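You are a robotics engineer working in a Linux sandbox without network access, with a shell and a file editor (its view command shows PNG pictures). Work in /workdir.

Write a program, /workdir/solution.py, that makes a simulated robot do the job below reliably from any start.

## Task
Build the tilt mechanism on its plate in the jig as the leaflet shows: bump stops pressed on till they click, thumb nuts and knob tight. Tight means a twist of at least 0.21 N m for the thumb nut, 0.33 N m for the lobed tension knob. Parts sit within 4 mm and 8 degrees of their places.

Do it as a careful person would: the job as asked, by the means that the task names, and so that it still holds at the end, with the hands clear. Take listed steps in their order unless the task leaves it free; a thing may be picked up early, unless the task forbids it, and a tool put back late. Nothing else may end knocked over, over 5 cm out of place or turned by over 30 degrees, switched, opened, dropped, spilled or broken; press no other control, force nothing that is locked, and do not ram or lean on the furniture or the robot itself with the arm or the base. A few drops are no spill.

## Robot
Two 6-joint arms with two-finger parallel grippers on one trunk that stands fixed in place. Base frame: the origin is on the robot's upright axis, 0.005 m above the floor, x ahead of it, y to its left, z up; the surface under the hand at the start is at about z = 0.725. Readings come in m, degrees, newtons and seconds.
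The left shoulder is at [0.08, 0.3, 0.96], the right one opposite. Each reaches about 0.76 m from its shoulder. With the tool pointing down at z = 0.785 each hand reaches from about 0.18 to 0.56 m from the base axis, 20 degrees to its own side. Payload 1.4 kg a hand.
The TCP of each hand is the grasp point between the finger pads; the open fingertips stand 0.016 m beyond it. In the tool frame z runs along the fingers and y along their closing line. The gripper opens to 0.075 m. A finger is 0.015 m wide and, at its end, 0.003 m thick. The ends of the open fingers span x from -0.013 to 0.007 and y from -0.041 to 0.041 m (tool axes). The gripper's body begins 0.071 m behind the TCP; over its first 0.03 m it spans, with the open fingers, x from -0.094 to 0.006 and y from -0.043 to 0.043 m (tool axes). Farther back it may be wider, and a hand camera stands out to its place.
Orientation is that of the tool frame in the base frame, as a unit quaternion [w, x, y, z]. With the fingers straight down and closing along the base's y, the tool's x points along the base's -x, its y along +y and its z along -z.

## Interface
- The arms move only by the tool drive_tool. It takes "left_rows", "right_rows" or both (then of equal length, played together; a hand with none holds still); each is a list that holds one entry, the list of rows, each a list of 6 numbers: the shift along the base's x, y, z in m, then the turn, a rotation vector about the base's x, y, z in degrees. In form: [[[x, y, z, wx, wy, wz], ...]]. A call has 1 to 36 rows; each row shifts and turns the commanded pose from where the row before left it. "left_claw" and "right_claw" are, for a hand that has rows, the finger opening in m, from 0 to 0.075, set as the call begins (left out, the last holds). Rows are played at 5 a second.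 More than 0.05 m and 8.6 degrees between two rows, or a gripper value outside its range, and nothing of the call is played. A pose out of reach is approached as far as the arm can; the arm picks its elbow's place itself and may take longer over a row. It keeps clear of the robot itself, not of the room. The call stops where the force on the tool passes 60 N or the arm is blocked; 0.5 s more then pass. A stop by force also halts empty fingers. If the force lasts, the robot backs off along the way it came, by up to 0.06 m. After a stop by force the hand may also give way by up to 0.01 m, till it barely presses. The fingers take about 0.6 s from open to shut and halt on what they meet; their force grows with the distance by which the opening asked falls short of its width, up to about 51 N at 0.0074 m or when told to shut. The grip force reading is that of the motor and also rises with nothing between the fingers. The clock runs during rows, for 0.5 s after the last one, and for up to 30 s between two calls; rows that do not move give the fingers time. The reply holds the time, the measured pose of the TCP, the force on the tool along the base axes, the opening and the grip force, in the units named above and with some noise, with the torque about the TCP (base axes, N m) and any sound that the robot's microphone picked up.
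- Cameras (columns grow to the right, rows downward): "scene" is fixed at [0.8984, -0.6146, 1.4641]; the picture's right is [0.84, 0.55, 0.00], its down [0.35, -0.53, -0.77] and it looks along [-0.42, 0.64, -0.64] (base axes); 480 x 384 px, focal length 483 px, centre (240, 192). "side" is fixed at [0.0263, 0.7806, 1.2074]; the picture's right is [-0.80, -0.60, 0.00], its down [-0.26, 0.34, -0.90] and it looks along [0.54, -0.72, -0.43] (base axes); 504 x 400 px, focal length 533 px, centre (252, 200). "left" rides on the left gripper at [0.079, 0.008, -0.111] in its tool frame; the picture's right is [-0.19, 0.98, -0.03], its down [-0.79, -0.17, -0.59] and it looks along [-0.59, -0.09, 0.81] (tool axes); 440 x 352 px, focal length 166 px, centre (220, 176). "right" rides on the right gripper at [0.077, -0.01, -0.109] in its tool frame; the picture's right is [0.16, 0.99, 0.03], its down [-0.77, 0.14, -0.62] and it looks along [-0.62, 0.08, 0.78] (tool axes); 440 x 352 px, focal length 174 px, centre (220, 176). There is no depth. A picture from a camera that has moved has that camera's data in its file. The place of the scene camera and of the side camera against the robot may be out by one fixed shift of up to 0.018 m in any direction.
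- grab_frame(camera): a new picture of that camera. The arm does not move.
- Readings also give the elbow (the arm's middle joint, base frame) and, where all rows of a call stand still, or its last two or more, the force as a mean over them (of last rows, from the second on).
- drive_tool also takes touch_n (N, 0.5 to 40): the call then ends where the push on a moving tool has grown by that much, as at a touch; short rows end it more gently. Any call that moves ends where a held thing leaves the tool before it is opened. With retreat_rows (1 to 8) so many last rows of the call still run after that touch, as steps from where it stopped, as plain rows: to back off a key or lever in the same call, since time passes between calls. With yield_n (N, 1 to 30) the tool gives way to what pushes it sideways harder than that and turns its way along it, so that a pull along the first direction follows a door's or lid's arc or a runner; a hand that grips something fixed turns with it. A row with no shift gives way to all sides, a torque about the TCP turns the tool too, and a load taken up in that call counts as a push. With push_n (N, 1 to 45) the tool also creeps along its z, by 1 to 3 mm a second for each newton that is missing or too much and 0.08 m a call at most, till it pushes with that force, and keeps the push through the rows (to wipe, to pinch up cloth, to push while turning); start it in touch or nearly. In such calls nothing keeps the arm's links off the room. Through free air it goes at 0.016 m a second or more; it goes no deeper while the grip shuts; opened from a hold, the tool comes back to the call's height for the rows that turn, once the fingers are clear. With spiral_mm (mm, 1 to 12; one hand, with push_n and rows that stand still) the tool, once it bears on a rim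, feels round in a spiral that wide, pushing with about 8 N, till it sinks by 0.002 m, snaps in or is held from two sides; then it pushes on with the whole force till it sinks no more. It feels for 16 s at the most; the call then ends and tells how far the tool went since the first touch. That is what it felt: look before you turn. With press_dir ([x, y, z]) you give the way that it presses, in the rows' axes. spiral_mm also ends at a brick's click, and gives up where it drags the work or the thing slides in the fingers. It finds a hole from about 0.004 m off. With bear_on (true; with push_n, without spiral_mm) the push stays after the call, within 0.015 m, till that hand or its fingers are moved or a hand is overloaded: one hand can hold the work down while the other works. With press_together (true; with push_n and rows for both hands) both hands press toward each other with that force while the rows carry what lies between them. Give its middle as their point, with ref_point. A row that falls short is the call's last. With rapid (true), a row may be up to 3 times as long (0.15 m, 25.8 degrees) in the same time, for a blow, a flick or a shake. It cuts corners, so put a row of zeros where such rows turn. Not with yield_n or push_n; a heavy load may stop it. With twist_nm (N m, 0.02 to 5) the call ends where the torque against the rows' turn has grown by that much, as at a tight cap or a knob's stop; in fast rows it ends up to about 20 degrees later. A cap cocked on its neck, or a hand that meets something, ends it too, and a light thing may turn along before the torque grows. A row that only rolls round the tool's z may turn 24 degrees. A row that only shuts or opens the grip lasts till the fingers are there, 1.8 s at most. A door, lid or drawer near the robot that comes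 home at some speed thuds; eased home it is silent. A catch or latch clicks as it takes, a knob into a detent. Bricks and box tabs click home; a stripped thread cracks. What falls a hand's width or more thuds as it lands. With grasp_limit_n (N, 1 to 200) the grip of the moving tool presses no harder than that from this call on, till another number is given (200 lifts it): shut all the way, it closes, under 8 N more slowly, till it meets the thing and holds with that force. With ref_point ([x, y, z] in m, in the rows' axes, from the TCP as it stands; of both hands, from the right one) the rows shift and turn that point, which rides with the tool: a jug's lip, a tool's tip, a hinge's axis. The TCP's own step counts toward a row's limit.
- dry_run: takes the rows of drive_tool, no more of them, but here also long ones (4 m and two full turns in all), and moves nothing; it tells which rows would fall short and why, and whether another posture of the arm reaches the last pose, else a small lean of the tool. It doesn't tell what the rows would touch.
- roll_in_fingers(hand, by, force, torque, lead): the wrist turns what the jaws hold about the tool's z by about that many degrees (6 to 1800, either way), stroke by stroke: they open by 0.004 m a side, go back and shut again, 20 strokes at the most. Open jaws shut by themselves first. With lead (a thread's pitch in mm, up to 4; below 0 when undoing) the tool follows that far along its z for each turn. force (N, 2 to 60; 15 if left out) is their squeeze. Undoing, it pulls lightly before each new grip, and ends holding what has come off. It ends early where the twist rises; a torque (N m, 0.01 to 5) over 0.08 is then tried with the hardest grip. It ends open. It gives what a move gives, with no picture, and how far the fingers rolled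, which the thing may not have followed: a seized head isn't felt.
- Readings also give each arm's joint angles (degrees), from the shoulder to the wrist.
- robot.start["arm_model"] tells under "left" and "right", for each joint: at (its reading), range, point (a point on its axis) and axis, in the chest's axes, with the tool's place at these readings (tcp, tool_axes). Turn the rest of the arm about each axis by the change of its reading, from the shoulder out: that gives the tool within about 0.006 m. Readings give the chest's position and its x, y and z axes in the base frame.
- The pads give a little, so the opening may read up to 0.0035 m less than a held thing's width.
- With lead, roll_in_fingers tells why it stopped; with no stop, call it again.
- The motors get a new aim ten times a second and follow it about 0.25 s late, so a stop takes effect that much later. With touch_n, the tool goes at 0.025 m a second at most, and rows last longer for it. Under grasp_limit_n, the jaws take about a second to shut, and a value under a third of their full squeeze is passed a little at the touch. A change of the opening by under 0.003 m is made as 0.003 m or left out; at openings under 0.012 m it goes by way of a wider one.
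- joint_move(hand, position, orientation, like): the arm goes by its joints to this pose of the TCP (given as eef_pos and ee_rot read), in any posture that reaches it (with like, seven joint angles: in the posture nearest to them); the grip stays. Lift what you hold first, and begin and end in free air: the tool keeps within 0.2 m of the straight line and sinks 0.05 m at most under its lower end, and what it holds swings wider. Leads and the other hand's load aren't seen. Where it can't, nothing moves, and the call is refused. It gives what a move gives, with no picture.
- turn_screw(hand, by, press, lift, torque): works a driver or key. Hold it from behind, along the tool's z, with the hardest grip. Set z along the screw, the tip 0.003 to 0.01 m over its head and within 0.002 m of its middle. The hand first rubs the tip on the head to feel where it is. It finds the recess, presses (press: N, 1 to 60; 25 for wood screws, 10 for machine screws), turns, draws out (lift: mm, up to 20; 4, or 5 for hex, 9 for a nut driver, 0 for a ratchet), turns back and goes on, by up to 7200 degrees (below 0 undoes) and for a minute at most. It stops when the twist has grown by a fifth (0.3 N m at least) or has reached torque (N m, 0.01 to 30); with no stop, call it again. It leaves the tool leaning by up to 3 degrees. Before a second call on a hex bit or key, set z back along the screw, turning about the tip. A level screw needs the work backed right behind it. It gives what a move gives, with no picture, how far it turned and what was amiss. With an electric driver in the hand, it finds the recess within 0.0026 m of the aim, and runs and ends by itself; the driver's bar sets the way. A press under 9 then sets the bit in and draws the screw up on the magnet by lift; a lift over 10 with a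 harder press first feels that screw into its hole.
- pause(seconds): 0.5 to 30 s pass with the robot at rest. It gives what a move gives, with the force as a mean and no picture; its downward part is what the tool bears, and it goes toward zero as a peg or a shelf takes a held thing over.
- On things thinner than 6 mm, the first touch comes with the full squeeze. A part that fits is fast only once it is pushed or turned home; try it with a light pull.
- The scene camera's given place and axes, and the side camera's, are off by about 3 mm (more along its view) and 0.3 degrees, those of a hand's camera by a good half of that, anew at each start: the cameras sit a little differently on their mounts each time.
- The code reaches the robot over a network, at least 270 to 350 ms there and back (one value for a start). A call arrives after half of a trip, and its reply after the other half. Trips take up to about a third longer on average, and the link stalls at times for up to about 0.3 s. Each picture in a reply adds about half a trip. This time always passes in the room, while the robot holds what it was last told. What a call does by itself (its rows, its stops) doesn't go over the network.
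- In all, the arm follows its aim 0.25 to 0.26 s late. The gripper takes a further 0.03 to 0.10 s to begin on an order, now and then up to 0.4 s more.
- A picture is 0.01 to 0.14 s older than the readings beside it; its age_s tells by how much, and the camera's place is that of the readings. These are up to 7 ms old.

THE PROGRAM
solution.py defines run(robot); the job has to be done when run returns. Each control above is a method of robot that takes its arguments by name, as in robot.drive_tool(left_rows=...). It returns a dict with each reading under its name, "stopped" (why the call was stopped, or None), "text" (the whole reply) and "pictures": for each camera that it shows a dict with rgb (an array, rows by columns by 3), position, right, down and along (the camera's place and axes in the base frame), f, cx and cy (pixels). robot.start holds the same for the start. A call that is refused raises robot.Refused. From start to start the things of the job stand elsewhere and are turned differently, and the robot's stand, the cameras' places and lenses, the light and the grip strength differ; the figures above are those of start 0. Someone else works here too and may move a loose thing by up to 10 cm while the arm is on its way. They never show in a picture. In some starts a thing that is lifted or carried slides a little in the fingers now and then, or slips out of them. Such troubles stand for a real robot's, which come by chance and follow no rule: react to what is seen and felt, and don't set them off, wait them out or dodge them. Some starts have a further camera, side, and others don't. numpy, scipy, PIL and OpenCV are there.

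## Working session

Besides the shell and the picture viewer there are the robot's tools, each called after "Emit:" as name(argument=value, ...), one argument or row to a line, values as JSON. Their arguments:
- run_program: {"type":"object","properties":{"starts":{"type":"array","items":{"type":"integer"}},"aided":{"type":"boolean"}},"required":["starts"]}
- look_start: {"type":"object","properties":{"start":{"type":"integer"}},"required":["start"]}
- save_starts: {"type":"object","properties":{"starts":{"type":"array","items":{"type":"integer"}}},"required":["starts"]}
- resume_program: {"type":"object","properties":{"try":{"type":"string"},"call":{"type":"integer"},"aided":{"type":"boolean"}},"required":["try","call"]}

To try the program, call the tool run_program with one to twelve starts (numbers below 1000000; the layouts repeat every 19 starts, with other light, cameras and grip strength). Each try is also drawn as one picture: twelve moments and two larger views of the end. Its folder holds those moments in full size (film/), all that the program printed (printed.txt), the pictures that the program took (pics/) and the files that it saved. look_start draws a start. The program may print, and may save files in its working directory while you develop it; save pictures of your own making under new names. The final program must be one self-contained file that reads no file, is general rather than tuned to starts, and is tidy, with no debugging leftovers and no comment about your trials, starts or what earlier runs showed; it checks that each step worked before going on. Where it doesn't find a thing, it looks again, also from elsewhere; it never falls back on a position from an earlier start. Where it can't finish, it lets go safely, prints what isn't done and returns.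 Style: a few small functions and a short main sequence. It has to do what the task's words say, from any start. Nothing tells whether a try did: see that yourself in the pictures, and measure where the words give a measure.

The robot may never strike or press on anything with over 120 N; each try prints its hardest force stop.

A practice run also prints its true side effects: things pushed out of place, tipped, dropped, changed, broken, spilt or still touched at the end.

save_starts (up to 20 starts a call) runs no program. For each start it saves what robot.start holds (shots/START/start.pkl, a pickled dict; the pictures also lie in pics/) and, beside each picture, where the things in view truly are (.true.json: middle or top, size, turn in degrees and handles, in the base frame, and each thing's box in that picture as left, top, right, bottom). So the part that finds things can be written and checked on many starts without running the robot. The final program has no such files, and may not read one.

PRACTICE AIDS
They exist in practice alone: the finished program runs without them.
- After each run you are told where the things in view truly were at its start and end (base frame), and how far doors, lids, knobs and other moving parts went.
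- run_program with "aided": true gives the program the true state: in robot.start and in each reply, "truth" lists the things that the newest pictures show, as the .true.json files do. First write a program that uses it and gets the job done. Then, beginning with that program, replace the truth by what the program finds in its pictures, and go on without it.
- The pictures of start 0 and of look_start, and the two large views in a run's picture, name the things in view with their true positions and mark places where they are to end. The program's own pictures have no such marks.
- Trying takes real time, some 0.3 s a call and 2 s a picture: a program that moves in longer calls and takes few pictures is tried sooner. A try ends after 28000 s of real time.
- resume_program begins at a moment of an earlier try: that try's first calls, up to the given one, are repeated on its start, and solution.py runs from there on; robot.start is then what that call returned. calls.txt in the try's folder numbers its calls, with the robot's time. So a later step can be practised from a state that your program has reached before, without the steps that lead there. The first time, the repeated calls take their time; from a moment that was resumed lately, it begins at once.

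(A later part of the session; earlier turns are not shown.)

```bash
cd /workdir && cat src/g_plan.py src/h_find.py
```

```text
from f_hand import *
# ---------------------------------------------------------------- choosing how to move a part

PAD = 8 * Z
LEANS, HEADINGS = np.arange(-40, 61, 4.), np.arange(-180, 180, 12.)
ATTITUDES = tool_pose(0 * Z, *np.meshgrid(HEADINGS, LEANS)).reshape(-1, 4, 4)
Way = namedtuple("Way", "cost hand grasp width goal", defaults=[np.inf, None, None, 0, None])


def lean_of(tool):
    return 180 - tilt_of(tool)


def grasps(kind, pose):
    """For each grip the tool poses round a part, and the width that they meet."""
    for line, point, width in kind.grips:
        axis, headings, slant = pose[:3, :3] @ (Z if line is None else line), HEADINGS, np.eye(4)
        if line is None and abs(axis[2]) < 0.99:
            headings = heading_of(axis) + np.array([0, 180])
        elif line is not None:
            headings, slant = heading_of(axis) + np.array([90, -90]), turn(unit(np.cross(axis, Z)), np.degrees(np.arcsin(axis[2].clip(-1, 1))))
        if tilt_of(slant) < 40:
            tools = tool_pose(0 * Z, *np.meshgrid(headings, LEANS)).reshape(-1, 4, 4)
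            yield shift(carry(pose, point)) @ slant @ tools @ shift(-PAD), width


def strain(hand, tools):
    """What speaks against these tool poses for the arm; infinite where they or the room above them are out of reach."""
    slack = np.minimum(hand.slack(tools), hand.slack(raised(tools, 40)) + 2)
    return np.where(slack < 4, np.inf, np.maximum(25 - slack, 0) ** 2 / 150)


def clearance(hand, ground, tools, gap):
    """How far the hand could sink from these poses, and a cost for things that stand close by."""
    tips, rest = hand.points(gap)
    room = np.minimum(ground.headroom(tools, tips, 1) - 1.5, ground.headroom(tools, rest, 3) - 2)
    near = [ground.headroom(tools, points, margin) - np.minimum(room, 0) for points, margin in ((tips, 4), (rest, 9))]
    return room, np.clip(-near[0] / 3, 0, 1.5) + np.clip(-near[1] / 5, 0, 1.5)


def opening(hand, ground, tool, width):
    """The widest useful opening of the fingers for which there is room at this pose."""
    gaps = width + np.array([24, 18, 12, 8])
    rooms, crowds = np.array([clearance(hand, ground, tool, gap) for gap in gaps]).T
    return gaps[np.argmin(crowds + np.maximum(-rooms, 0) + np.arange(4) / 4)]


def picks(hand, ground, kind, pose, care=1):
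    """The ways in which a hand can take a part, the best first."""
    ways = []
    for tools, width in grasps(kind, pose):
        costs = strain(hand, tools) + (care * lean_of(tools) / 40) ** 2
        tools, costs = tools[costs < np.inf], costs[costs < np.inf]
        room, crowd = clearance(hand, ground, tools, width + 10)
        lifts = np.maximum(-room, 0)
        bites = np.abs(tools[:, 2, :3]) @ [6, 0, 8] - lifts
        ways += [Way(cost + lift / 5, hand, raised(tool, lift), width)
                 for cost, tool, lift, bite in zip(costs + crowd, tools, lifts, bites) if bite > 3]
    return sorted(ways, key=lambda way: way.cost)


def placing(way, ground, hold, goals, costs, bound=np.inf):
    """The way with the best of these goals for a part that sits in the hand as hold tells; none if it costs over the bound."""
    tools, best = goals @ inv(hold), Way(bound)
    costs = way.cost + costs + strain(way.hand, tools) + (lean_of(tools) / 40) ** 2 + np.where(lean_of(tools) > 64, np.inf, 0)
    for some in np.array_split(np.argsort(costs), len(costs) // 60 + 1)[:12]:
        if costs[some[0]] < best.cost:
            rooms, crowds = np.array([clearance(way.hand, ground, tools[some], way.width + more) for more in (0, 8)]).swapaxes(0, 1)
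            totals = np.where(rooms.min(0) < -1, np.inf, costs[some] + crowds.mean(0))
            if totals.min() < best.cost:
                best = way._replace(cost=totals.min(), goal=goals[some[totals.argmin()]])
    return best


def best_way(ways, ground, part, goals_for):
    """The cheapest of these picks together with a placing; goals_for gives the goals and their costs for a hand and hold."""
    best, tried = Way(), set()
    for way in ways:
        hold = inv(way.grasp) @ part.pose
        likeness = way.hand, way.width, *(hold[:3, 2:] if part.kind.round else hold).round(1).ravel()
        if way.cost < best.cost and likeness not in tried:
            tried.add(likeness)
            goals, costs = goals_for(way.hand, hold)
            if len(goals):
                best = min(best, placing(way, ground, hold, goals, costs, best.cost), key=lambda way: way.cost)
    return best


def onto(seat):
    """Goals on a seat; the tool has to stand upright to turn a thread, and had better do so elsewhere."""
    goals = seat.pose @ seat.kind.twins

    def goals_for(hand, hold):
        return goals, (lean_of(goals @ inv(hold)) / (2 if seat.kind in (NUT, KNOB) else 16)) ** 2
    return goals_for


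def free_spots(hands, ground, kind):
    """Level places with room for a part, and a cost for the things round them."""
    spots = plan_points(np.arange(-320, 200, 15.), np.arange(-440, 440, 15.), 0).reshape(-1, 3)
    spots[:, 2] = ground.height(spots)
    radius = int(kind.size[:2].max() / 2)
    free = (ground.height(spots, radius + 14) == ground.height(spots, -radius - 8)) & np.isin(spots[:, 2], (0, TABLE))
    ahead = place_of(hands[0].belief.to_base(shift(spots)))[:, 0]
    spots = spots[free & (ahead > 240) & (ahead < 560)]
    return spots, sum(np.clip(ground.height(spots, radius + more) - spots[:, 2], 0, 30) / 50 for more in (25, 45))


def ease(hand, places):
    """The strain of reaching straight down to these places."""
    shoulder = place_of(hand.belief.to_jig(shift(SHOULDER[hand.side])))
    return strain(hand, tool_pose(places + 15 * Z, heading_of(places - shoulder), 0 * places[..., 0]))


def aside(kind, spots, spot_costs, lying):
    """Goals on free spots: standing, or else lying with the top toward the arm, to be stood up from there."""
    def goals_for(hand, hold):
        poses = ATTITUDES @ hold
        tilts = tilt_of(poses)
        off = np.abs(tilts - 90) if lying else np.minimum(tilts, 180 - tilts if kind.reversible else 180)
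        poses, off = kind.set_down(poses[off < kind.sway]), off[off < kind.sway]
        costs = spot_costs[:, None] + 3 * (off / kind.sway) ** 2
        if lying:
            outward = unit(spots - place_of(hand.belief.to_jig(shift(SHOULDER[hand.side]))) * [1, 1, 0])
            facing = outward @ poses[:, :3, 2].T
            costs = costs + 8 * (1 - np.abs(facing) if kind.reversible else 1 + facing)
        return (shift(spots)[:, None] @ poses).reshape(-1, 4, 4), costs.ravel()
    return goals_for


def plan(hands, parts, part, seat=None):
    """The next move of a part toward its seat: there, or else to where it stands better, or else to where it lies better.

    Returns the way and whether it ends on the seat. With no seat, the part is only to be stood up.
    """
    rest = Ground([other for other in parts if other is not part])
    ways = sorted(sum([picks(hand, rest, part.kind, part.pose) for hand in hands], []), key=lambda way: way.cost)
    direct = best_way(ways, rest, part, onto(seat)) if seat else Way()
    if direct.cost < 6 or part.kind in (COVER, LEVER, PIN):
        return direct, True
    spots, costs = free_spots(hands, rest, part.kind)
    at_seat = [(picks(hand, rest, part.kind, seat.pose, 3) + [Way()])[0].cost if seat else 0 for hand in hands]
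    onward = costs + (np.min([ease(hand, spots) + cost for hand, cost in zip(hands, at_seat)], 0) - min(*at_seat, 99)).clip(0, 12)
    few = np.argsort(onward)[:200:4]
    standing = best_way(ways, rest, part, aside(part.kind, spots[few], onward[few], False))
    if direct.cost < standing.cost + 4:
        return direct, True
    if standing.hand:
        return standing, False
    near = [norm(place_of(hand.belief.to_base(shift(spots)))[:, :2] - SHOULDER[hand.side][:2], axis=1) for hand in hands]
    onward = costs + (np.abs(np.min(near, 0) - 290) / 40) ** 2
    few = np.argsort(onward)[:100:3]
    return best_way(ways, rest, part, aside(part.kind, spots[few], onward[few], True)), False
from g_plan import *
# ---------------------------------------------------------------- finding parts in the pictures

CELL, TILE = 3, 24
PALE = (BUSH, SLEEVE, DISC, PIN, LEVER)
EASIEST_FIRST = [LEVER, PIN, COVER, KNOB, DISC, TENSION_SPRING, STOP, NUT, SMALL_SPRING, BUSH, SLEEVE]
RESTING, LEANING = np.diag([3, 3, 0.7, 2, 2, 10]) ** 2, np.diag([3, 3, 3, 10, 10, 10]) ** 2


def grain(view):
    """For each pixel the direction of the edge there as a doubled angle, faint ones fading out, and whether it is free."""
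    if not hasattr(view, "grain"):
        smooth = cv2.GaussianBlur(view.rgb, (0, 0), 0.7)
        slope = (cv2.Sobel(smooth, -1, 1, 0) + 1j * cv2.Sobel(smooth, -1, 0, 1)) / 8
        energy = np.sum(np.abs(slope) ** 2, -1)
        doubled = np.sum(slope ** 2, -1) / (energy + 12 + 4 * np.median(energy)) * view.free
        view.grain = np.dstack([127 * doubled.real, 127 * doubled.imag, view.free]).astype(np.int8)
    return view.grain


def edge_scores(shape, poses, shifts, views):
    """How well a shape's edges run along the pictures' edges, from -1 to 1, for each pose with each shift."""
    total, weight = np.zeros((2, len(poses), len(shifts)))
    for view in views:
        owner, points, normals, length = shape.edges(poses, view)
        local = np.float32((points - place_of(view.pose)) @ view.pose[:3, :3]).T[:, :, None] + np.float32(shifts @ view.pose[:3, :3]).T[:, None]
        pixels = np.float32(view.focal) * local[:2] / np.maximum(local[2], 1) + np.float32(view.centre + 0.5)[:, None, None]
        image = grain(view)
        found = image[pixels[1].clip(0, len(image) - 1).astype(int), pixels[0].clip(0, image.shape[1] - 1).astype(int)]
        doubled = np.complex64((normals @ [1, 1j]) ** 2 / 127)[:, None]
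        shares = np.float32((owner == np.arange(len(poses))[:, None]) * np.minimum(length, 8))
        total += shares @ (found[..., 0] * doubled.real + found[..., 1] * doubled.imag)
        weight += shares @ found[..., 2]
    return total / (weight + 25)


def score_of(kind, pose, views):
    return edge_scores(kind.shape, pose[None], np.zeros((1, 3)), views)[0, 0]


def settle(kind, pose, views, doubt=RESTING):
    """A guess of a part's pose fitted to the views, with its score."""
    pose = fit_shape(kind.shape, pose, views, doubt, (4, 3, 2, 1.5))[0]
    return score_of(kind, pose, views), pose


def locate(part, views, reach=9):
    """A part's pose and score in new views, near where it was thought to be."""
    kind, poses = part.kind, part.pose[None]
    if kind not in (COVER, *HOMES):
        poses = np.r_[poses, shift([*part.middle[:2], Ground().floor(part.middle)]) @ kind.rests]
    steps = np.linspace(-reach, reach, 2 * reach // 2 + 1)
    shifts = plan_points(steps, steps, 0).reshape(-1, 3)
    scores = edge_scores(kind.shape, poses, shifts, views)
    guesses = [part.pose] + [shift(shifts[scores[i].argmax()]) @ poses[i] for i in np.argsort(-scores.max(1))[:3]]
    found = [settle(kind, pose, views) for pose in guesses]
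    return max(found, key=lambda guess: guess[0] + 0.12 * (abs(guess[1][2, 2] - part.pose[2, 2]) < 0.2) + upright_bonus(guess[1]))


def upright_bonus(pose):
    return 0.06 * (tilt_of(pose) < 10)


def best_views(views, point, ground, count=4):
    """The nearest views in which nothing that is known stands before this point."""
    good = []
    for view in views:
        sight = place_of(view.pose) - point
        ray = point + unit(sight) * np.arange(24, 140, 2.)[:, None]
        if view.depth(point) > 60 and view.shows(view.project(point)) and np.all(ray[:, 2] > ground.height(ray)):
            good.append((norm(sight), view))
    return [view for _, view in sorted(good, key=lambda pair: pair[0])[:count]]


class Search:
    """A search for parts among the cells of a level grid that are marked as open."""

    def __init__(self, views, cells, open_cells):
        self.views, self.cells, self.open, self.seen = views, cells, open_cells, []
        self.cells[..., 2] = Ground().floor(cells)
        points = self.cells + 6 * Z
        for view in views:
            shown = np.nonzero(view.shows(view.project(points)) & (view.depth(points) > 40))
            pixels = view.project(points[shown])
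            red, green, blue = np.log(sample(cv2.blur(view.rgb, (3, 3)), pixels).clip(3) / view.hand.white).T
            colours = np.c_[red - green, green - blue, np.log(np.exp([red, green, blue]).mean(0))]
            edges = grain(view)[..., :2] / np.float32(127)
            cornered = cv2.blur(norm(edges, axis=-1), (15, 15)) - norm(cv2.blur(edges, (15, 15)), axis=-1)
            weights = (200 / norm(points[shown] - place_of(view.pose), axis=-1)) ** 4
            self.seen.append((shown, np.float32(colours), sample(cornered, pixels), np.float32(weights)))

    def likely(self, kind):
        """How much of what the pictures show round each cell looks like this kind."""
        votes, total = np.zeros((2,) + self.cells.shape[:2])
        for shown, colours, cornered, weights in self.seen:
            fits = np.all((colours > kind.colour[0]) & (colours < kind.colour[1]), 1)
            votes[shown] += weights * fits * (cornered > 0.12 if kind in PALE else 1)
            total[shown] += weights
        window = (int(kind.size.min() / CELL / 2) | 1,) * 2
        return cv2.blur(votes / (total + 0.1) * self.open, (31, 31) if kind is COVER else window) * self.open

    def guesses(self, kind, ground, rests):
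        """For each patch of likely cells the best few ways to lie there, each with its score."""
        likely = self.likely(kind) * (ground.height(self.cells, 2) < self.cells[..., 2] + (16 if kind is COVER else 2))
        top = likely.max()
        while likely.max() > {COVER: 0.8 * top, SMALL_SPRING: 0.25}.get(kind, 0.5):
            peak = self.cells[np.unravel_index(likely.argmax(), likely.shape)]
            patch = norm((self.cells - peak)[..., :2], axis=-1) < TILE / 2 + 1
            shifts, likely[patch] = self.cells[patch & (likely > 0.2)] - peak, 0
            scores = edge_scores(kind.shape, shift(peak) @ rests, shifts, best_views(self.views, peak + 10 * Z, ground))
            yield [(scores[rest].max(), shift(peak + shifts[scores[rest].argmax()]) @ rests[rest])
                   for rest in np.argsort(-scores.max(1))[:3]]

    def find(self, kind, count, parts):
        """Up to so many more parts of a kind, clear of those that are known."""
        ground, found = Ground(parts), []
        if kind in HOMES:
            found = [settle(kind, HOMES[kind], best_views(self.views, carry(HOMES[kind], kind.middle), ground))]
        for rests, doubt in ((kind.rests, RESTING),):
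            if len(apart(kind, found, parts)) < count:
                for patch in sorted(self.guesses(kind, ground, rests), key=lambda patch: -patch[0][0])[:2 * count + 4]:
                    views = best_views(self.views, carry(patch[0][1], kind.middle), ground)
                    found += [settle(kind, pose, views, doubt) for _, pose in patch]
        return apart(kind, found, parts)[:count]


def apart(kind, found, parts):
    """The good ones of these scored poses as parts, the best first, without those that overlap another part."""
    kept = []
    for score, pose in sorted(found, key=lambda guess: -guess[0] - upright_bonus(guess[1])):
        part = Part(kind, pose, score)
        if score > kind.least_score and not any(part.overlaps(other) for other in parts + kept):
            kept.append(part)
    return kept
```

```bash
cd /workdir && cat src/i_bench.py src/j_work.py dev/main_011.py dev/exp.py dev/harness.py dev/dry.py; cat dev/lg
```

```text
from h_find import *
# ---------------------------------------------------------------- moving about the bench

# Tool poses for a look round: x and y in the base frame, heading, lean and roll, for the left hand.
STATIONS = [(320, 300, 0, -15, 0), (360, 460, 30, 15, 100), (560, 420, 15, 30, 100), (640, 420, 10, 40, 100),
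            (520, 420, 15, 15, 100), (520, 300, 0, 0, 100), (520, 140, -20, 15, 70), (600, 260, -5, 30, 0),
            (600, 100, -20, 30, -100), (480, 100, -25, 0, -100), (280, 140, -35, -15, -70), (320, 180, -25, -15, -35),
            (360, 220, -15, -15, -35)]
PARKING = (270, 430, 30, 0, 0)
TABLE_EDGE, WIDE_OPEN, HOVER = 190, 99, 40


class Bench:
    """The hands, the parts as far as they are known, and the pictures that still hold."""

    def __init__(self, robot):
        self.belief, self.parts, self.views = Belief(), [], []
        self.hands = [Hand(robot, self.belief, side) for side in ("left", "right")]
        scene = robot.start["pictures"]["scene"]
        found = self.belief.to_base(search_jig(View(scene, self.belief.to_jig(camera_pose(scene))), 200))
        self.belief.mean[:4] = np.r_[place_of(found), turn_of(found)[2]]
        self.home = None

    def ground(self, *without):
        return Ground([part for part in self.parts if part not in without])

    def station(self, hand, x, y, heading, lean, roll, height=135):
        sign = 1 if hand.side == "left" else -1
        pose = tool_pose([x, sign * y, self.belief.mean[2] + height], sign * heading, lean) @ turn(Z, sign * roll)
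        return self.belief.to_jig(pose)

    def park(self, hand):
        if not hand.parked:
            self.cross(hand, self.station(hand, *PARKING, height=190))
        hand.parked = True

    def travel(self, hand, goal, gap=None):
        """Cross over to a goal, with the other hand out of the way."""
        self.park(self.hands[hand is self.hands[0]])
        self.cross(hand, goal, gap)
        hand.parked = False

    def cross(self, hand, goal, gap=None):
        """Go up as far as needed, across, and down to the goal."""
        start, points = hand.pose, np.concatenate(hand.points(min(max(hand.gap, gap or 0), 80)))[::2]
        if hand.part:
            points = np.r_[points, carry(hand.hold, hand.part.kind.shape.points)]
        path = self.belief.to_jig(np.array(hand.path(*self.belief.to_base(np.array([start, goal])), 50)))
        height = np.max(path[:, 2, 3] - self.ground(hand.part).headroom(path, points, 14)) + 15
        up, down = height - start[2, 3], height - goal[2, 3]
        if up > 3:
            hand.move(raised(start, up))
        hand.move(*[raised(goal, down)] * int(down > 3), goal, gap=gap)

    def look(self, hand):
        if hand.part:
            hand.part.pose = hand.pose @ hand.hold
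        view = hand.look(sum([part.solids for part in self.parts if part.fitted or part is hand.part], []))
        self.views = self.views[-60:] + [view]
        return view

    def survey(self):
        """Look the whole bench over with both hands, and find the loose parts anew."""
        self.views = []
        for hand in self.hands:
            for station in STATIONS:
                self.travel(hand, self.station(hand, *station), WIDE_OPEN)
                self.look(hand)
            if hand.white is None:
                table = plan_points(np.arange(-230, -150, 10.), np.arange(-400, 400, 10.), TABLE).reshape(-1, 3)
                hand.white = np.median(np.concatenate([
                    sample(view.rgb, view.project(table))[view.shows(view.project(table)) & (view.depth(table) > 30)]
                    for view in self.views if view.hand is hand]), 0)
        if self.home is None:
            self.home = self.belief.to_base(np.eye(4))
        self.parts = [part for part in self.parts if part.fitted]
        self.search(self.views)

    def search(self, views):
        """Find what is missing, in front of the leaflet and on the table."""
        cells = plan_points(np.arange(-380, 430, CELL), np.arange(-600, 600, CELL), 0)
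        base = carry(self.belief.to_base(np.eye(4)), cells * self.belief.size)
        x, y, _ = np.moveaxis(carry(inv(self.home), base) / self.belief.size, -1, 0)
        search = Search(views, cells, (base[..., 0] > TABLE_EDGE) & (x < np.where(np.abs(y) < 245, 220, 290)) & (np.abs(y) < 520))
        for kind in EASIEST_FIRST:
            missing = sum(seat.kind is kind for seat in SEATS) - sum(part.kind is kind for part in self.parts)
            if missing:
                self.parts += search.find(kind, missing, self.parts)
from i_bench import *
# ---------------------------------------------------------------- handling

HANDLE = Kind("long stud", MIRROR, 0, Shape([drum(8, 0, 99)]), [(None, 62 * Z, 8)], SPINS, [SPINS[:1]])


def slide_jig(bench, handle, targets):
    """Take the jig by a handle and slide it over the table till its origin has been at each target in the base frame."""
    belief = bench.belief

    def way_to(target):
        return place_of(belief.to_jig(shift([*target, belief.mean[2]])))

    ground = bench.ground()
    ways = sum([picks(hand, ground, handle.kind, handle.pose) for hand in bench.hands], [])
    way = min(ways, key=lambda way: way.cost + sum(strain(way.hand, shift(way_to(target)) @ way.grasp) for target in targets))
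    hand, gap = way.hand, way.width + 24
    bench.travel(hand, raised(way.grasp, 50), gap)
    bench.look(hand)
    hand.move(way.grasp, speed=80)
    bench.look(hand)
    hand.home_in(way.grasp, 1.5)
    hand.bear(rest=3, gap=0)
    for target in targets:
        for _ in range(5):
            step, before = way_to(target), belief.to_base(hand.pose)
            if norm(step) < 6:
                break
            hand.bear(shift(step) @ belief.tool(hand.side, hand.aim), speed=30, rest=2)
            belief.mean[:2] += place_of(belief.to_base(hand.pose) - before)[:2]
            belief.doubt_jig(2 + norm(step) / 20)
            bench.look(hand)
        hand.bear(hand.pose, speed=60)
    hand.bear(rest=2, gap=gap)
    hand.move(raised(hand.pose, 60), speed=100)
    belief.doubt_jig(3)
    bench.look(hand)


def feel_hold(bench, hand):
    """Look how the part sits in the fingers; it can slide between the pads, most of all downward."""
    view, tool, kind = bench.look(hand), hand.pose, hand.part.kind
    start = tool @ hand.hold
    steps = np.r_[np.diag([0.6, 0.3, 0.4, 0.5, 1.5, 0.5]), [np.r_[-tool[2, :3], 0, 0, 0]]]
    spread = step_between(start, np.array([tool @ shift(PAD) @ nudge(step) @ shift(-PAD) @ hand.hold for step in steps]))
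    pose, _, agree = fit_shape(kind.shape, start, [view], spread.T @ spread)
    hand.hold = inv(tool) @ pose
    return score_of(kind, pose, [view]), agree


def take(bench, way, part):
    """Find a part under the hand, take it the planned way and lift it a little."""
    hand, kind, ground = way.hand, part.kind, bench.ground(part)
    gap = opening(hand, ground, way.grasp, way.width)
    bench.travel(hand, raised(way.grasp, HOVER), gap)
    before, views = part.pose, [bench.look(hand)]
    part.score, part.pose = locate(part, views)
    if part.score < 0.6 * kind.least_score:
        bench.parts.remove(part)
        raise Failed(f"the {kind.name} is not where it was")
    slip = part.middle - carry(before, kind.middle)
    axes = [2] if kind.round else [0, 1, 2]
    if norm(slip) > 6 or np.abs(np.sum(part.pose[:3, axes] * before[:3, axes], 0)).min() < 0.99:
        raise Failed(f"the {kind.name} lies otherwise than thought")
    grasp = shift(slip * [1, 1, 0]) @ way.grasp
    hand.move(raised(grasp, 22), speed=80)
    hand.move(raised(grasp, 6), speed=60)
    views.append(bench.look(hand))
    part.score, part.pose = settle(kind, part.pose, views)
    grasp = shift((part.middle - carry(before, kind.middle)) * [1, 1, 0]) @ way.grasp
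    hand.home_in(grasp, 1)
    hand.bear(rest=4, gap=0)
    if not -5 < hand.gap - way.width < 2.5:
        hand.bear(rest=2, gap=gap)
        hand.move(raised(hand.pose, HOVER), speed=80)
        raise Failed(f"the {kind.name} is not between the fingers")
    hand.part, hand.hold = part, centred(inv(hand.pose) @ part.pose, inv(way.grasp) @ before, kind)
    hand.move(raised(hand.pose, 25), speed=50)
    feel_hold(bench, hand)


def centred(hold, planned, kind):
    """The hold once the pads have drawn the part to their middle and squared it up."""
    pad = carry(inv(planned), PAD)
    line = hold[:3, :3] @ planned[1, :3]
    if kind.round and abs(planned[1, 2]) < 0.5:
        line = unit(Y - hold[1, 2] * hold[:3, 2])
    square = turn(np.degrees(np.cross(line * np.sign(line[1]), Y)))
    at = carry(hold, pad)
    return shift(at * [1, 0, 1]) @ square @ shift(-at) @ hold


def let_go(bench, hand, width):
    """Open the fingers and rise from the part."""
    part = hand.part
    part.pose = hand.pose @ hand.hold
    hand.bear(rest=3, gap=width + 8)
    hand.part = None
    hand.bear(raised(hand.pose, 25), speed=50)
    hand.move(raised(hand.pose, HOVER - 25), gap=width + 24)


def set_aside(bench, way):
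    """Put the held part down on its spot."""
    hand, part = way.hand, way.hand.part
    bench.travel(hand, raised(way.goal @ inv(hand.hold), 20))
    feel_hold(bench, hand)
    tool = way.goal @ inv(hand.hold)
    hand.home_in(raised(tool, 4), 1.5)
    hand.bear(raised(tool, -1.5), speed=15)
    let_go(bench, hand, way.width)
    middle = part.middle
    rests = shift([*middle[:2], Ground().floor(middle)]) @ part.kind.rests
    part.pose = rests[np.argmax(rests[:, :3, 2] @ part.pose[:3, 2] + 0.5 * rests[:, :3, 0] @ part.pose[:3, 0])]
    part.score, part.pose = locate(part, [bench.look(hand)])


def height_over(hand, goal):
    return (hand.pose @ hand.hold)[2, 3] - goal[2, 3]


def enter(bench, hand, goal, depth):
    """Bring the held part down over the rim of its seat, which is so far above the goal."""
    for attempt in range(6):
        feel_hold(bench, hand)
        tool = goal @ inv(hand.hold)
        hand.home_in(raised(tool, depth + 3), 0.6)
        hand.bear(raised(tool, depth - 7), speed=12, rest=1)
        if height_over(hand, goal) < depth - 3:
            return
        if attempt < 2:
            angles = np.arange(1, 33) * 45
            ring = carry(turn(Z, angles), [X])[:, 0] * np.minimum(angles / 300, 4)[:, None]
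            hand.follow([hand.belief.reading(hand.side, shift(offset) @ raised(tool, depth - 7)) for offset in [*ring, 0 * X]])
        else:
            hand.follow([hand.aim] * 3, push_n=8, spiral_mm=4, press_dir=[0, 0, -1])
            hand.aim = hand.reading
        if height_over(hand, goal) < depth - 3:
            return
        hand.bear(raised(tool, depth + 8), speed=40)
    raise Failed(f"the {hand.part.kind.name} does not go on")


def insert(bench, way, seat):
    """Put the held part on its seat."""
    hand, part = way.hand, way.hand.part
    bench.travel(hand, raised(way.goal @ inv(hand.hold), seat.depth + 15))
    enter(bench, hand, way.goal, seat.depth)
    if part.kind is COVER:
        hand.bear(raised(way.goal @ inv(hand.hold), 20), speed=30)
        enter(bench, hand, way.goal, 13)
    tool = way.goal @ inv(hand.hold)
    if part.kind in (NUT, KNOB):
        screw(bench, hand, way)
    else:
        hand.bear(raised(tool, -5), speed=25, rest=1)
        if part.kind is STOP:
            for force in (15, 30, 45):
                hand.follow([hand.aim] * 10, push_n=force, press_dir=[0, 0, -1])
                if "click" in hand.reply["text"]:
                    break
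            hand.aim = hand.reading
        feel_hold(bench, hand)
        hand.bear(hand.pose, speed=25)
    let_go(bench, hand, way.width)
    part.fitted = True
    part.score, part.pose = settle(part.kind, way.goal, [bench.look(hand)], LEANING)


def screw(bench, hand, way):
    raise Failed("no screwing yet")
import sys;sys.path.insert(0,'/workdir/dev')
from exp import *
def move_part(B,part,seat):
    way,last=plan(B.hands,B.parts,part,seat)
    if not way.hand: raise Failed('no way')
    take(B,way,part)
    try:
        if last and seat: insert(B,way,seat)
        else: set_aside(B,way)
    except Failed:
        if way.hand.part: let_go(B,way.hand,way.width)
        raise
def run(robot):
    B=begin(robot)
    try:
        B.survey();checkpoint(B,'survey')
        for part in list(B.parts):
            for _ in range(3):
                if part in B.parts and part.kind.round and 20<tilt_of(part.pose)<160:
                    try: move_part(B,part,None)
                    except Failed as e: log('FAIL',e)
        checkpoint(B,'stood')
        y=np.clip(B.belief.mean[1],-30,30)
        slide_jig(B,Part(HANDLE,shift([*LONG_STUD,0])),[(378,y),(405,y)])
        B.survey();checkpoint(B,'pulled')
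        for i,seat in enumerate(SEATS[:12]):
            for _ in range(4):
                loose=[p for p in B.parts if p.kind is seat.kind and not p.fitted]
                if not loose: log('MISSING',seat);break
                part=max(loose,key=lambda p:p.score+upright_bonus(p.pose))
                try: move_part(B,part,seat)
                except Failed as e: log('FAIL',e)
                if part.fitted: log('FITTED',part,step_between(seat.pose,part.pose));break
            checkpoint(B,'s%d'%i)
        for h in B.hands: B.park(h)
    except Exception: say(traceback.format_exc());print(traceback.format_exc()[-600:])
"dev only: tracing, checkpoints"
import os;os.environ['OMP_NUM_THREADS']=os.environ['OPENBLAS_NUM_THREADS']='1'
import sys,glob,time,copyreg,functools,traceback,resource;sys.path[:0]=['/workdir/src','/workdir/dev']
import importlib
MODS=[importlib.import_module(os.path.basename(f)[:-3]) for f in sorted(glob.glob('/workdir/src/*.py'))]
globals().update({k:v for k,v in vars(MODS[-1]).items() if not k.startswith('__')})
from harness import *
cv2.setNumThreads(1)
BYNAME={k.name:k for k in vars(MODS[-1]).values() if isinstance(k,Kind)}
def kind_named(n): return BYNAME[n]
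copyreg.pickle(Kind,lambda k:(kind_named,(k.name,)))
G=dict(robot=None,bench=None,depth=0,stack=[])
def short(x):
    if isinstance(x,Part): return '%s%s t%.0f h%.0f s%.2f'%(x.kind.name.split()[-1],x.middle.round(1),tilt_of(x.pose),heading_of(x.pose[:3,2 if 20<tilt_of(x.pose)<160 else 0]),x.score)
    if isinstance(x,Way): return 'Way(none)' if not x.hand else 'Way(%s c%.1f w%.0f at%s lean%.0f hd%.0f%s)'%(x.hand.side,x.cost,x.width,place_of(x.grasp).round(),lean_of(x.grasp)*-np.sign(x.grasp[2,0]+1e-9),heading_of(x.grasp[:3,1])-90,'' if x.goal is None else ' ->%s t%.0f'%(place_of(x.goal).round(),tilt_of(x.goal)))
    if isinstance(x,Seat): return 'Seat(%s %s)'%(x.kind.name,place_of(x.pose))
    if isinstance(x,Kind): return x.name
    if isinstance(x,Hand): return x.side
    if isinstance(x,np.ndarray): return '%s t%.1f'%(place_of(x).round(1),tilt_of(x)) if x.shape==(4,4) else str(x.round(2)) if x.size<8 else ''
    if isinstance(x,(float,np.floating)): return '%.2f'%x
    if isinstance(x,(tuple,list)): return '('+' '.join(map(short,x))+')' if len(x)<5 else ''
    return '' if isinstance(x,(Bench,View,Ground)) else str(x)
def log(*a): say('%4d %5.0f '%(G['robot'].n,G['robot'].t)+' '*G['depth']+' '.join(map(short,a)))
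def wrap(f,name,entry=True):
    @functools.wraps(f)
    def g(*a,**k):
        if entry: log('>',name,*a)
        G['depth']+=1;G['stack'].append(name)
        try: r=f(*a,**k)
        except Failed as e: log('! FAILED',name,e);raise
        finally: G['depth']-=1;G['stack'].pop()
        if r is not None: log('<',name,r)
        return r
    return g
def patch(name,g):
    for m in MODS:
        if name in vars(m): setattr(m,name,g)
    globals()[name]=g
for n,f in list(vars(MODS[-1]).items()):
    if callable(f) and getattr(f,'__module__','')[:2] in('j_','k_','l_') and not isinstance(f,type) and type(f).__name__=='function' and n not in('centred','height_over','run'): patch(n,wrap(f,n))
for n in('plan','locate'): patch(n,wrap(globals()[n],n,False))
_look=Hand.look
def look(h,*a,**k):
    v=_look(h,*a,**k);B=G['bench']
    pickle.dump(dict(n=h.robot.n,side=h.side,pose=v.pose,tool=h.pose,gap=h.gap,agree=v.agree,jig=h.belief.mean[:5].copy(),tag='/'.join(G['stack']),miss=v.miss,t=h.robot.t,
                     part=h.part and h.part.kind.name,hold=h.hold,parts=[(p.kind.name,p.pose,p.fitted) for p in B.parts] if B else []),open('views.pkl','ab'))
    if 'survey' not in G['stack']: log('look',v.agree,v.miss)
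    return v
Hand.look=look
_follow=Hand.follow
def follow(h,path,gap=None,**k):
    goal=h.belief.tool(h.side,path[-1] if path else h.aim)
    try: return _follow(h,path,gap,**k)
    finally:
        if 'survey' not in G['stack'] or h.reply['stopped']:
            log(h.side[0],'%dr'%len(path),place_of(h.pose).round(1),'err',step_between(goal,h.pose).round(1),'F',h.read('force').round(),'gap %.1f'%h.gap,
                *(['part',h.pose@h.hold] if h.part else []),k or '',(h.reply['stopped'] or '')[:150],*[l for l in h.reply['text'].split('\n') if not l.startswith(('left','right','t:','chest','truth','stopped'))])
Hand.follow=follow
_survey=wrap(Bench.survey,'survey')
def survey(B,*a):
    _survey(B,*a);log('agree',str([int(v.agree) for v in B.views]),B.belief.mean[:5])
    for p in B.parts:
        if not p.fitted: log('  found',p)
Bench.survey=survey
def which(): return int(os.getcwd().split('start')[-1])
def checkpoint(B,tag,**more):
    r=G['robot'];vs=B.views
    for h in B.hands: h.robot=None;h.outlines={}
    B.views=[];pickle.dump((B,r.n,more),open('ck_%s.pkl'%tag,'wb'));B.views=vs
    for h in B.hands: h.robot=r
    log('== checkpoint',tag,'cpu %.0f rss %d'%(time.process_time(),resource.getrusage(resource.RUSAGE_SELF).ru_maxrss/1000))
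def begin(robot,ck=None):
    n=0
    if ck: B,n,more=pickle.load(open('/workdir/runs/'+ck+'.pkl','rb'))
    G['robot']=r=Logged(robot,n)
    if ck:
        for h in B.hands: h.robot=r
    else: B=Bench(r)
    G['bench']=B
    return B
"dev only: logging wrapper round the robot"
import pickle,time,numpy as np,cv2,os
np.set_printoptions(precision=2,suppress=True,linewidth=200)
def say(*a): print(*[round(float(x),2) if isinstance(x,(float,np.floating)) else x for x in a],file=open('log.txt','a'))
class Logged:
    def __init__(s,robot,n=0):
        s._r=robot;s.start=robot.start;s.Refused=robot.Refused;s.n=n;s.t=robot.start['t'];s.truth=robot.start.get('truth');s.last=robot.start
        s.f=open('calls.pkl','ab');pickle.dump(('start',{},{k:v for k,v in robot.start.items() if k!='pictures'}),s.f)
    def __getattr__(s,name):
        if name.startswith('_'): raise AttributeError(name)
        def f(**k):
            r=getattr(s._r,name)(**k);s.n+=1;s.t=r.get('t',s.t);s.truth=r.get('truth',s.truth);s.last=r
            pickle.dump((name,k,{a:b for a,b in r.items() if a!='pictures'}),s.f);s.f.flush()
            return r
        return f
def load_calls(d):
    out=[];f=open(d+'/calls.pkl','rb')
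    while True:
        try: out.append(pickle.load(f))
        except EOFError: return out
"a kinematic stand-in for the robot to catch crashes and refused rows before a real run"
import sys,pickle,os;sys.path[:0]=['/workdir/src','/workdir/dev','/workdir']
from i_bench import *
class Dry:
    class Refused(Exception): pass
    def __init__(s,i):
        s.start=pickle.load(open(f'/workdir/shots/{i}/start.pkl','rb'));s.T={};s.M={};s.g={};s.t=0
        for h in('left','right'):
            w,x,y,z=s.start[h+'_ee_rot'];T=shift(1e3*np.array(s.start[h+'_eef_pos']));T[:3,:3]=Rotation.from_quat([x,y,z,w]).as_matrix();s.T[h]=T;s.M[h]=inv(T)@camera_pose(s.start['pictures'][h]);s.g[h]=.075
    def reply(s):
        r=dict(s.start,t=s.t,stopped=None,text='')
        for h,T in s.T.items(): r[h+'_eef_pos']=place_of(T)/1e3;r[h+'_ee_rot']=np.roll(Rotation.from_matrix(T[:3,:3]).as_quat(),1);r[h+'_gripper_width']=s.g[h]
        return r
    def drive_tool(s,**k):
        for h in s.T:
            for r in k.get(h+'_rows',[[]])[0]:
                r=np.array(r);assert norm(r[:3])<=.05 and norm(r[3:])<=8.6,r
                s.T[h]=stepped(s.T[h],r*[1e3,1e3,1e3,1,1,1]);s.t+=.2;q=joint_angles(h,s.T[h])
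                if np.minimum(q-JOINT_LOW,JOINT_HIGH-q).min()<-2: print('limit',h,q.round(),place_of(s.T[h]).round())
            s.g[h]=k.get(h+'_claw',s.g[h]) or getattr(s,'w',0)
        s.t+=.85;return s.reply()
    def dry_run(s,**k): return dict(text="")
    def pause(s,seconds): s.t+=seconds;return s.reply()
    def grab_frame(s,camera):
        p=dict(s.start['pictures'][camera]);s.t+=.5
        if camera in s.T:
            C=s.T[camera]@s.M[camera];p.update(position=place_of(C)/1e3,right=C[:3,0],down=C[:3,1],along=C[:3,2],rgb=p['rgb']*0+128)
        return {'pictures':{camera:p}}
if __name__=='__main__':
    i=int(sys.argv[1]);d=f'/workdir/tmp/dry_start{i}';os.system(f'rm -rf {d};mkdir -p {d}');os.chdir(d)
    import solution,exp
    D=[pickle.load(open(f'/workdir/tmp/parts_{t}.pkl','rb'))[i] for t in('survey','survey2')]
    def search(B,views):
        j,L=D[int(B.belief.mean[0]<450)]
        if B.belief.mean[0]>450: B.belief.mean[:5]=j
        for n,p in L:
            k=exp.BYNAME[n]
            if sum(q.kind is k for q in B.parts)<sum(s.kind is k for s in SEATS): B.parts.append(Part(k,p))
    Bench.search=search;loc=exp.locate;tk=exp.take;R=Dry(i)
    exp.patch('locate',lambda p,v,*a:(loc(p,v,*a),(.6,p.pose))[1]);st=exp.settle;exp.patch('settle',lambda k,p,v,*a:(st(k,p,v,*a),(.6,p))[1])
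    def take(B,way,part):
        R.w=way.width*B.belief.size/1e3;r=tk(B,way,part);R.w=0;return r
    exp.patch('take',take);solution.take=take
    solution.run(R);print(open('log.txt').read())
#!/bin/bash
# lg run from to : compact log
awk -v a=$2 -v b=$3 '$1>=a && $1<=b' /workdir/runs/$1/log.txt | grep -v -E "> feel_hold|checkp${4:+|$4}" | sed -E 's/ +/ /g; s/\[ /[/g; s/-0\. /0 /g; s/([0-9])\. /\1 /g; s/\.\]/]/g; s/ \]/]/g' | cut -c1-${W:-190}
```

View /workdir/start0/pics/000_scene.png

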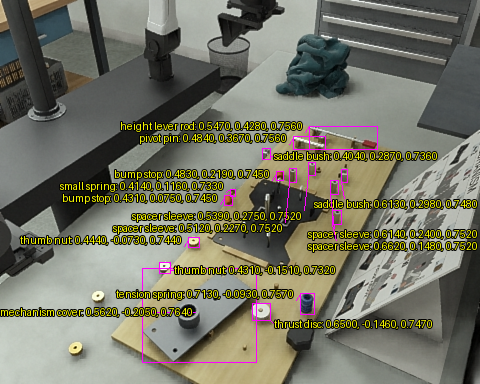

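View /workdir/leaflet.png

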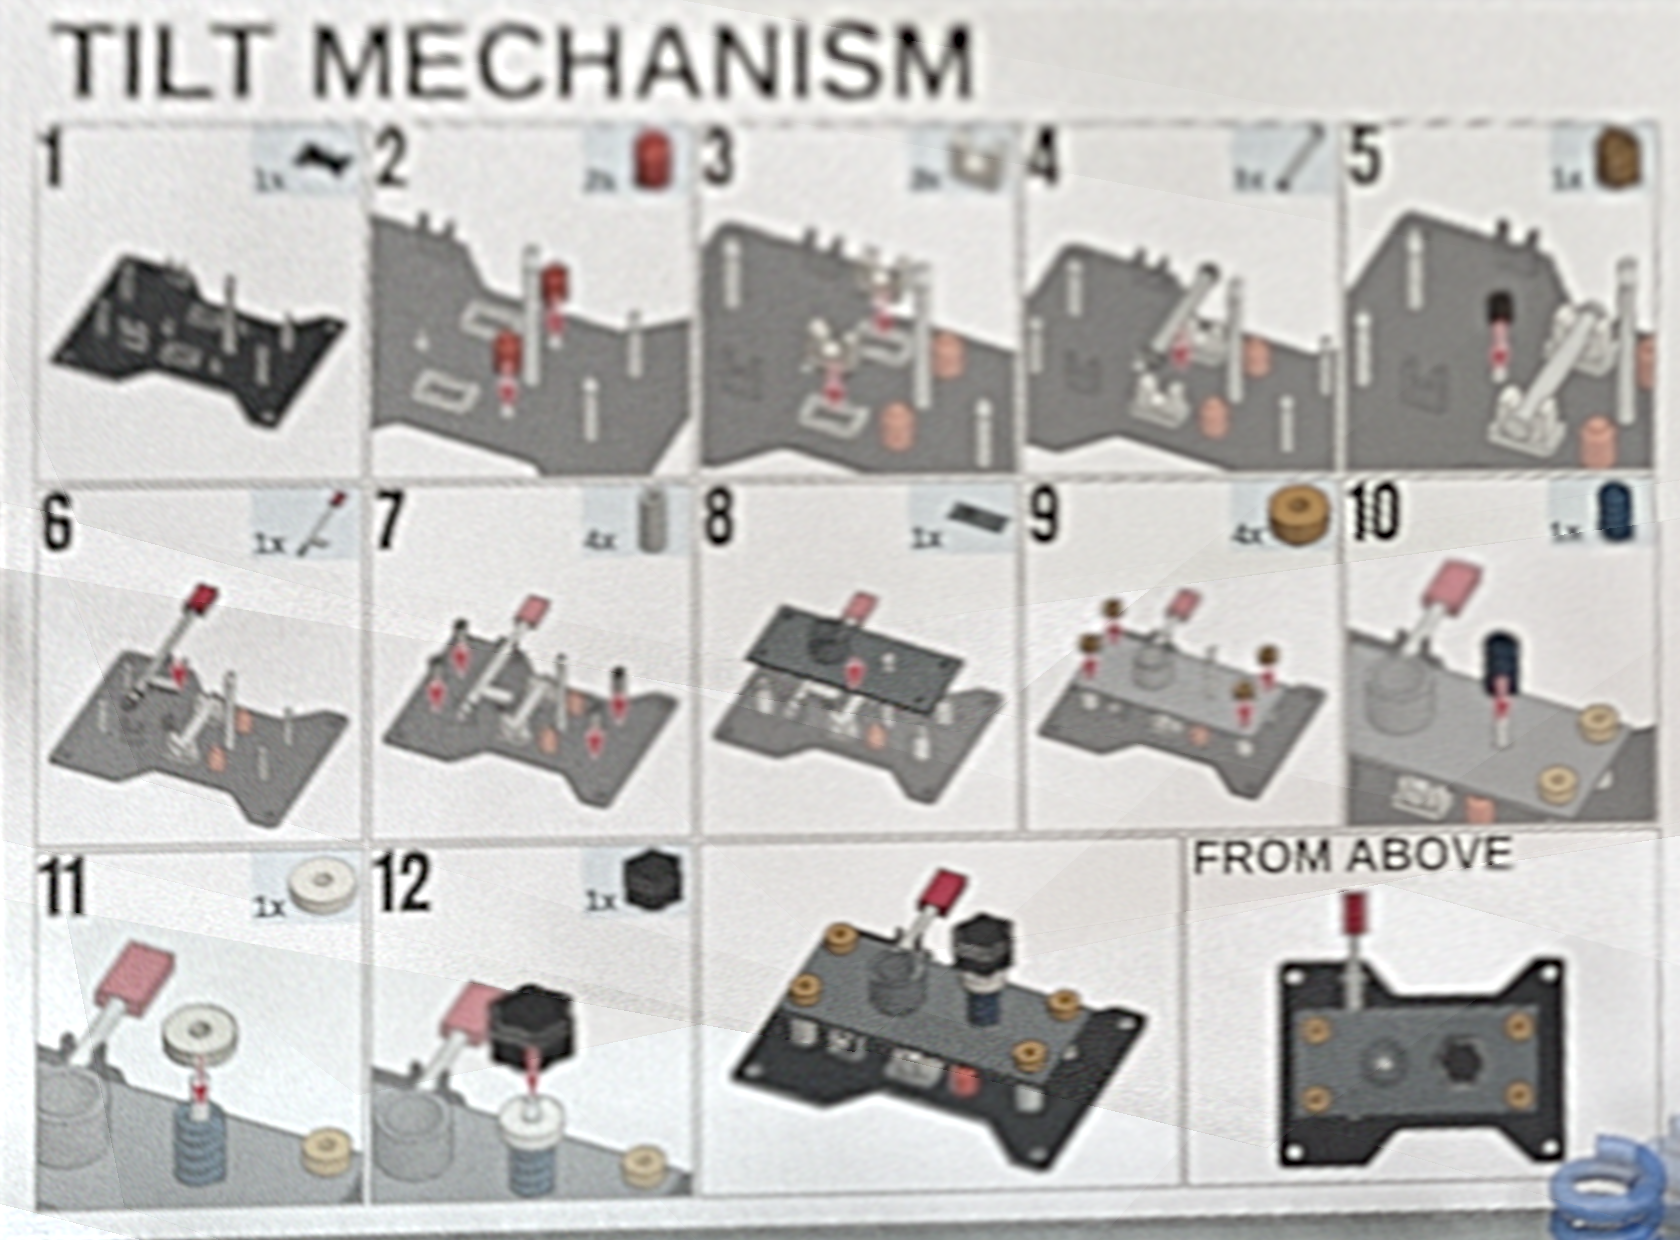

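```bash
cd /workdir && cat solution.py; ls runs | tail -30; ls runs/012_start*/ | head -20; ls runs/011_start18; cat dev/data.py; cat mont.py; df -h /workdir | tail -1; free -m
```

```text
import sys;sys.path.insert(0,'/workdir/dev')
from exp import *
D=np.array([.2,.4,.3,.25,.25,.25])
def run(robot):
    B=begin(robot);r=G['robot'];rng=np.random.default_rng(which());G['stack'].append('survey');out=[]
    h=B.hands[which()%2];sg=1 if h.side=='left' else -1
    try:
        B.park(B.hands[1-which()%2])
        if which()<4:
            def go(T,pattern=(),speed=60,during=0):
                path=h.path(h.aim,T,speed);n=len(path);path=path+[T]*len(pattern);amp=np.r_[during*(-1.)**(np.arange(n)-n),pattern]
                P=[]
                for p,a in zip(path,amp):
                    q=joint_angles(h.side,p);P.append(link_poses(h.side,q+a*D)[-1]@inv(link_poses(h.side,q)[-1])@p)
                h.follow(P);return step_between(T,h.reading)
            alt=lambda a,n:np.r_[np.linspace(a,0,n+1)*(-1.)**np.arange(n+1)]
            M={'plain':dict(),'rest':dict(pattern=[0]*6),'d1.5':dict(pattern=alt(1.5,6)),'d3':dict(pattern=alt(3,6)),'d5':dict(pattern=alt(5,10)),'d3long':dict(pattern=alt(3,14)),'two':dict(pattern=np.repeat(alt(2,6),2)),
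               'dur2':dict(pattern=alt(2,4),during=2,speed=15),'slow':dict(speed=15)}
            for x,y,hd in((370,88,-30),(428,60,-90),(410,-10,-30)):
                T=tool_pose([x,sg*y,810],sg*hd,0);go(raised(T,60),speed=200)
                for name,k in M.items():
                    E=[]
                    for i in range(6):
                        go(shift([*rng.uniform(-8,8,2),rng.uniform(-5,15)])@T);E.append(go(T,**k));out.append((x,y,name,E[-1],joint_angles(h.side,T)-joint_angles(h.side,h.reading)))
                    say(x,y,'%7s'%name,np.mean(E,0).round(2),np.std(E,0,ddof=1).round(2),np.std([o[-1] for o in out[-6:]],0,ddof=1).round(2))
        else:
            T0=tool_pose([330,sg*300,850],0,0);h.follow(h.path(h.aim,T0,200))
            while len(out)<700:
                T=tool_pose([rng.uniform(200,400),sg*rng.uniform(-150,520),rng.choice([745,745,800,860])],rng.uniform(-180,180),rng.uniform(-40,56))
                q=joint_angles(h.side,T)
                if np.minimum(q-JOINT_LOW,JOINT_HIGH-q).min()<3: continue
                P=np.array([h.aim]+h.path(h.aim,T,300))
                if len(P)>37: continue
                rep=r.dry_run(**{h.side+'_rows':[(step_between(P[:-1],P[1:])*[1e-3,1e-3,1e-3,1,1,1]).tolist()]});out.append((h.side,P,rep['text']))
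                if len(out)<15: say(len(P)-1,rep['text'][:400])
    except Exception: say(traceback.format_exc());print(traceback.format_exc()[-600:])
    pickle.dump(out,open('out.pkl','wb'))
008_start5
009_start1
009_start2
009_start5
009_start6
010_start0
010_start10
010_start13
010_start14
010_start16
010_start18
010_start3
010_start4
010_start5
010_start7
010_start8
010_start9
011_start0
011_start1
011_start10
011_start18
011_start4
011_start5
011_start7
012_start0
012_start1
012_start2
012_start3
012_start4
012_start5
runs/012_start0/:
calls.pkl
calls.txt
film
film.png
log.txt
out.pkl
pics
printed.txt
solution.py

runs/012_start1/:
calls.pkl
calls.txt
film
film.png
log.txt
out.pkl
pics
printed.txt
calls.pkl
calls.txt
ck_pulled.pkl
ck_s0.pkl
ck_s1.pkl
ck_s2.pkl
ck_s3.pkl
ck_s4.pkl
ck_s5.pkl
ck_s6.pkl
ck_s7.pkl
ck_s8.pkl
ck_s9.pkl
ck_stood.pkl
ck_survey.pkl
film.png
log.txt
printed.txt
solution.py
views.pkl
import os;os.environ['OMP_NUM_THREADS']=os.environ['OPENBLAS_NUM_THREADS']='1'
import sys,glob,pickle;sys.path[:0]=['/workdir/src','/workdir/dev','/workdir']
from h_find import *
from harness import load_calls
from mont import mont
import util
np.set_printoptions(precision=2,suppress=True,linewidth=200)
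KINDS=EASIEST_FIRST;BYNAME={k.name:k for k in KINDS};COUNT={k:sum(s.kind is k for s in SEATS) for k in KINDS}
def load_views(run,want=lambda d:True):
    log=load_calls(run);fs=sorted((f for f in glob.glob(run+'/pics/*.png') if '/000_' not in f),key=lambda f:int(f.split('/')[-1].split('_')[0]))
    files=dict(zip([n for n,l in enumerate(log) if l[0]=='grab_frame'],fs));out=[];f=open(run+'/views.pkl','rb')
    while True:
        try: d=pickle.load(f)
        except EOFError: return out
        if not want(d): continue
        v=View(util.loadpic(files[d['n']]),d['pose']);v.__dict__.update(d);v.truth=log[d['n']][2].get('truth');v.file=files[d['n']];s=d['jig'][4]
        out.append(v.without([carry(d['tool'],so/s) for so in fingers_shown(d['gap']*s)]))
def things(views):
    "distinct true things seen in these views, latest first"
    out=[]
    for v in views[::-1]:
        for t in v.truth or []:
            if not any(t['name']==o['name'] and norm(np.subtract(t['centre'],o['centre']))<.012 for o in out): out.append(t)
    return out
LEVER_MID=np.array([29,353.3,19.5])
def true_frame(T,s):
    N={t['name']:t for t in T};lv=N['height lever rod'];c=1e3*np.array(lv['centre']);yaw=(lv['yaw']+90+90)%180-90
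    if 'thrust disc' in N:
        y=heading_of(c-1e3*np.array(N['thrust disc']['centre']))-heading_of(LEVER_MID-[92,-235,0])
        if abs(y-yaw)<1.2: yaw=y
    return shift(c)@turn(Z,yaw)@shift(-LEVER_MID*s)
def true_parts(views):
    T=things(views);s=views[-1].jig[4];J=true_frame(T,s)
    return [dict(t,mid=carry(inv(J),1e3*np.array(t['centre']))/s,yawj=t['yaw']-turn_of(J)[2]) for t in T]
def crop(v,p,half=30,K=4,flip=True,marks=()):
    c=v.project(np.asarray(p,float));M=np.float32([[K,0,(half-c[0])*K],[0,K,(half-c[1])*K]])
    im=cv2.warpAffine(np.uint8(v.rgb[...,::-1]),M,(2*half*K,)*2,flags=cv2.INTER_CUBIC)
    for pts,col in marks:
        for q in (v.project(pts)-c+half)*K: cv2.circle(im,tuple((q*8).round().astype(int)),4,col,-1,cv2.LINE_AA,3)
    return im[::-1,::-1].copy() if flip else im
def label(im,t): cv2.putText(im,str(t),(2,11),0,.4,(0,0,0),3);cv2.putText(im,str(t),(2,11),0,.4,(0,255,255));return im
def balance(V):
    for side in('left','right'):
        P=plan_points(np.arange(-230,-150,10.),np.arange(-400,400,10.),TABLE).reshape(-1,3)
        w=np.median(np.concatenate([sample(v.rgb,v.project(P))[v.shows(v.project(P))&(v.depth(P)>30)] for v in V if v.side==side]),0)
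        for v in V:
            if v.side==side: v.white=w
    return V
STARTS=[0,3,4,5,7,8,9,10,13,14,16,18]
import sys,cv2,numpy as np,os
def mont(files,dst,cols=2,s=2.0,box=None,labels=True):
    ims=[]
    for f in files:
        im=cv2.imread(f) if isinstance(f,str) else f
        if box: im=im[box[1]:box[3],box[0]:box[2]]
        im=cv2.resize(im,None,fx=s,fy=s,interpolation=cv2.INTER_CUBIC)
        if labels and isinstance(f,str): cv2.putText(im,os.path.basename(f)[:-4],(4,16),0,0.55,(0,255,255),1)
        ims.append(im)
    H=max(i.shape[0] for i in ims);W=max(i.shape[1] for i in ims)
    ims=[cv2.copyMakeBorder(i,0,H-i.shape[0],0,W-i.shape[1],0) for i in ims]
    while len(ims)%cols: ims.append(ims[0]*0)
    cv2.imwrite(dst,np.vstack([np.hstack(ims[i:i+cols]) for i in range(0,len(ims),cols)]))
if __name__=='__main__':
    import argparse
    p=argparse.ArgumentParser();p.add_argument('files',nargs='+');p.add_argument('-c',type=int,default=2);p.add_argument('-s',type=float,default=2);p.add_argument('-o',default='/workdir/tmp/a.png');p.add_argument('-b',type=int,nargs=4)
    a=p.parse_args();mont(a.files,a.o,a.c,a.s,a.b)
/dev/vda        252G  1.7G   80G   2% /
               total        used        free      shared  buff/cache   available
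Mem:            3984         218        3853          13          72        3766
Swap:              0           0           0
```

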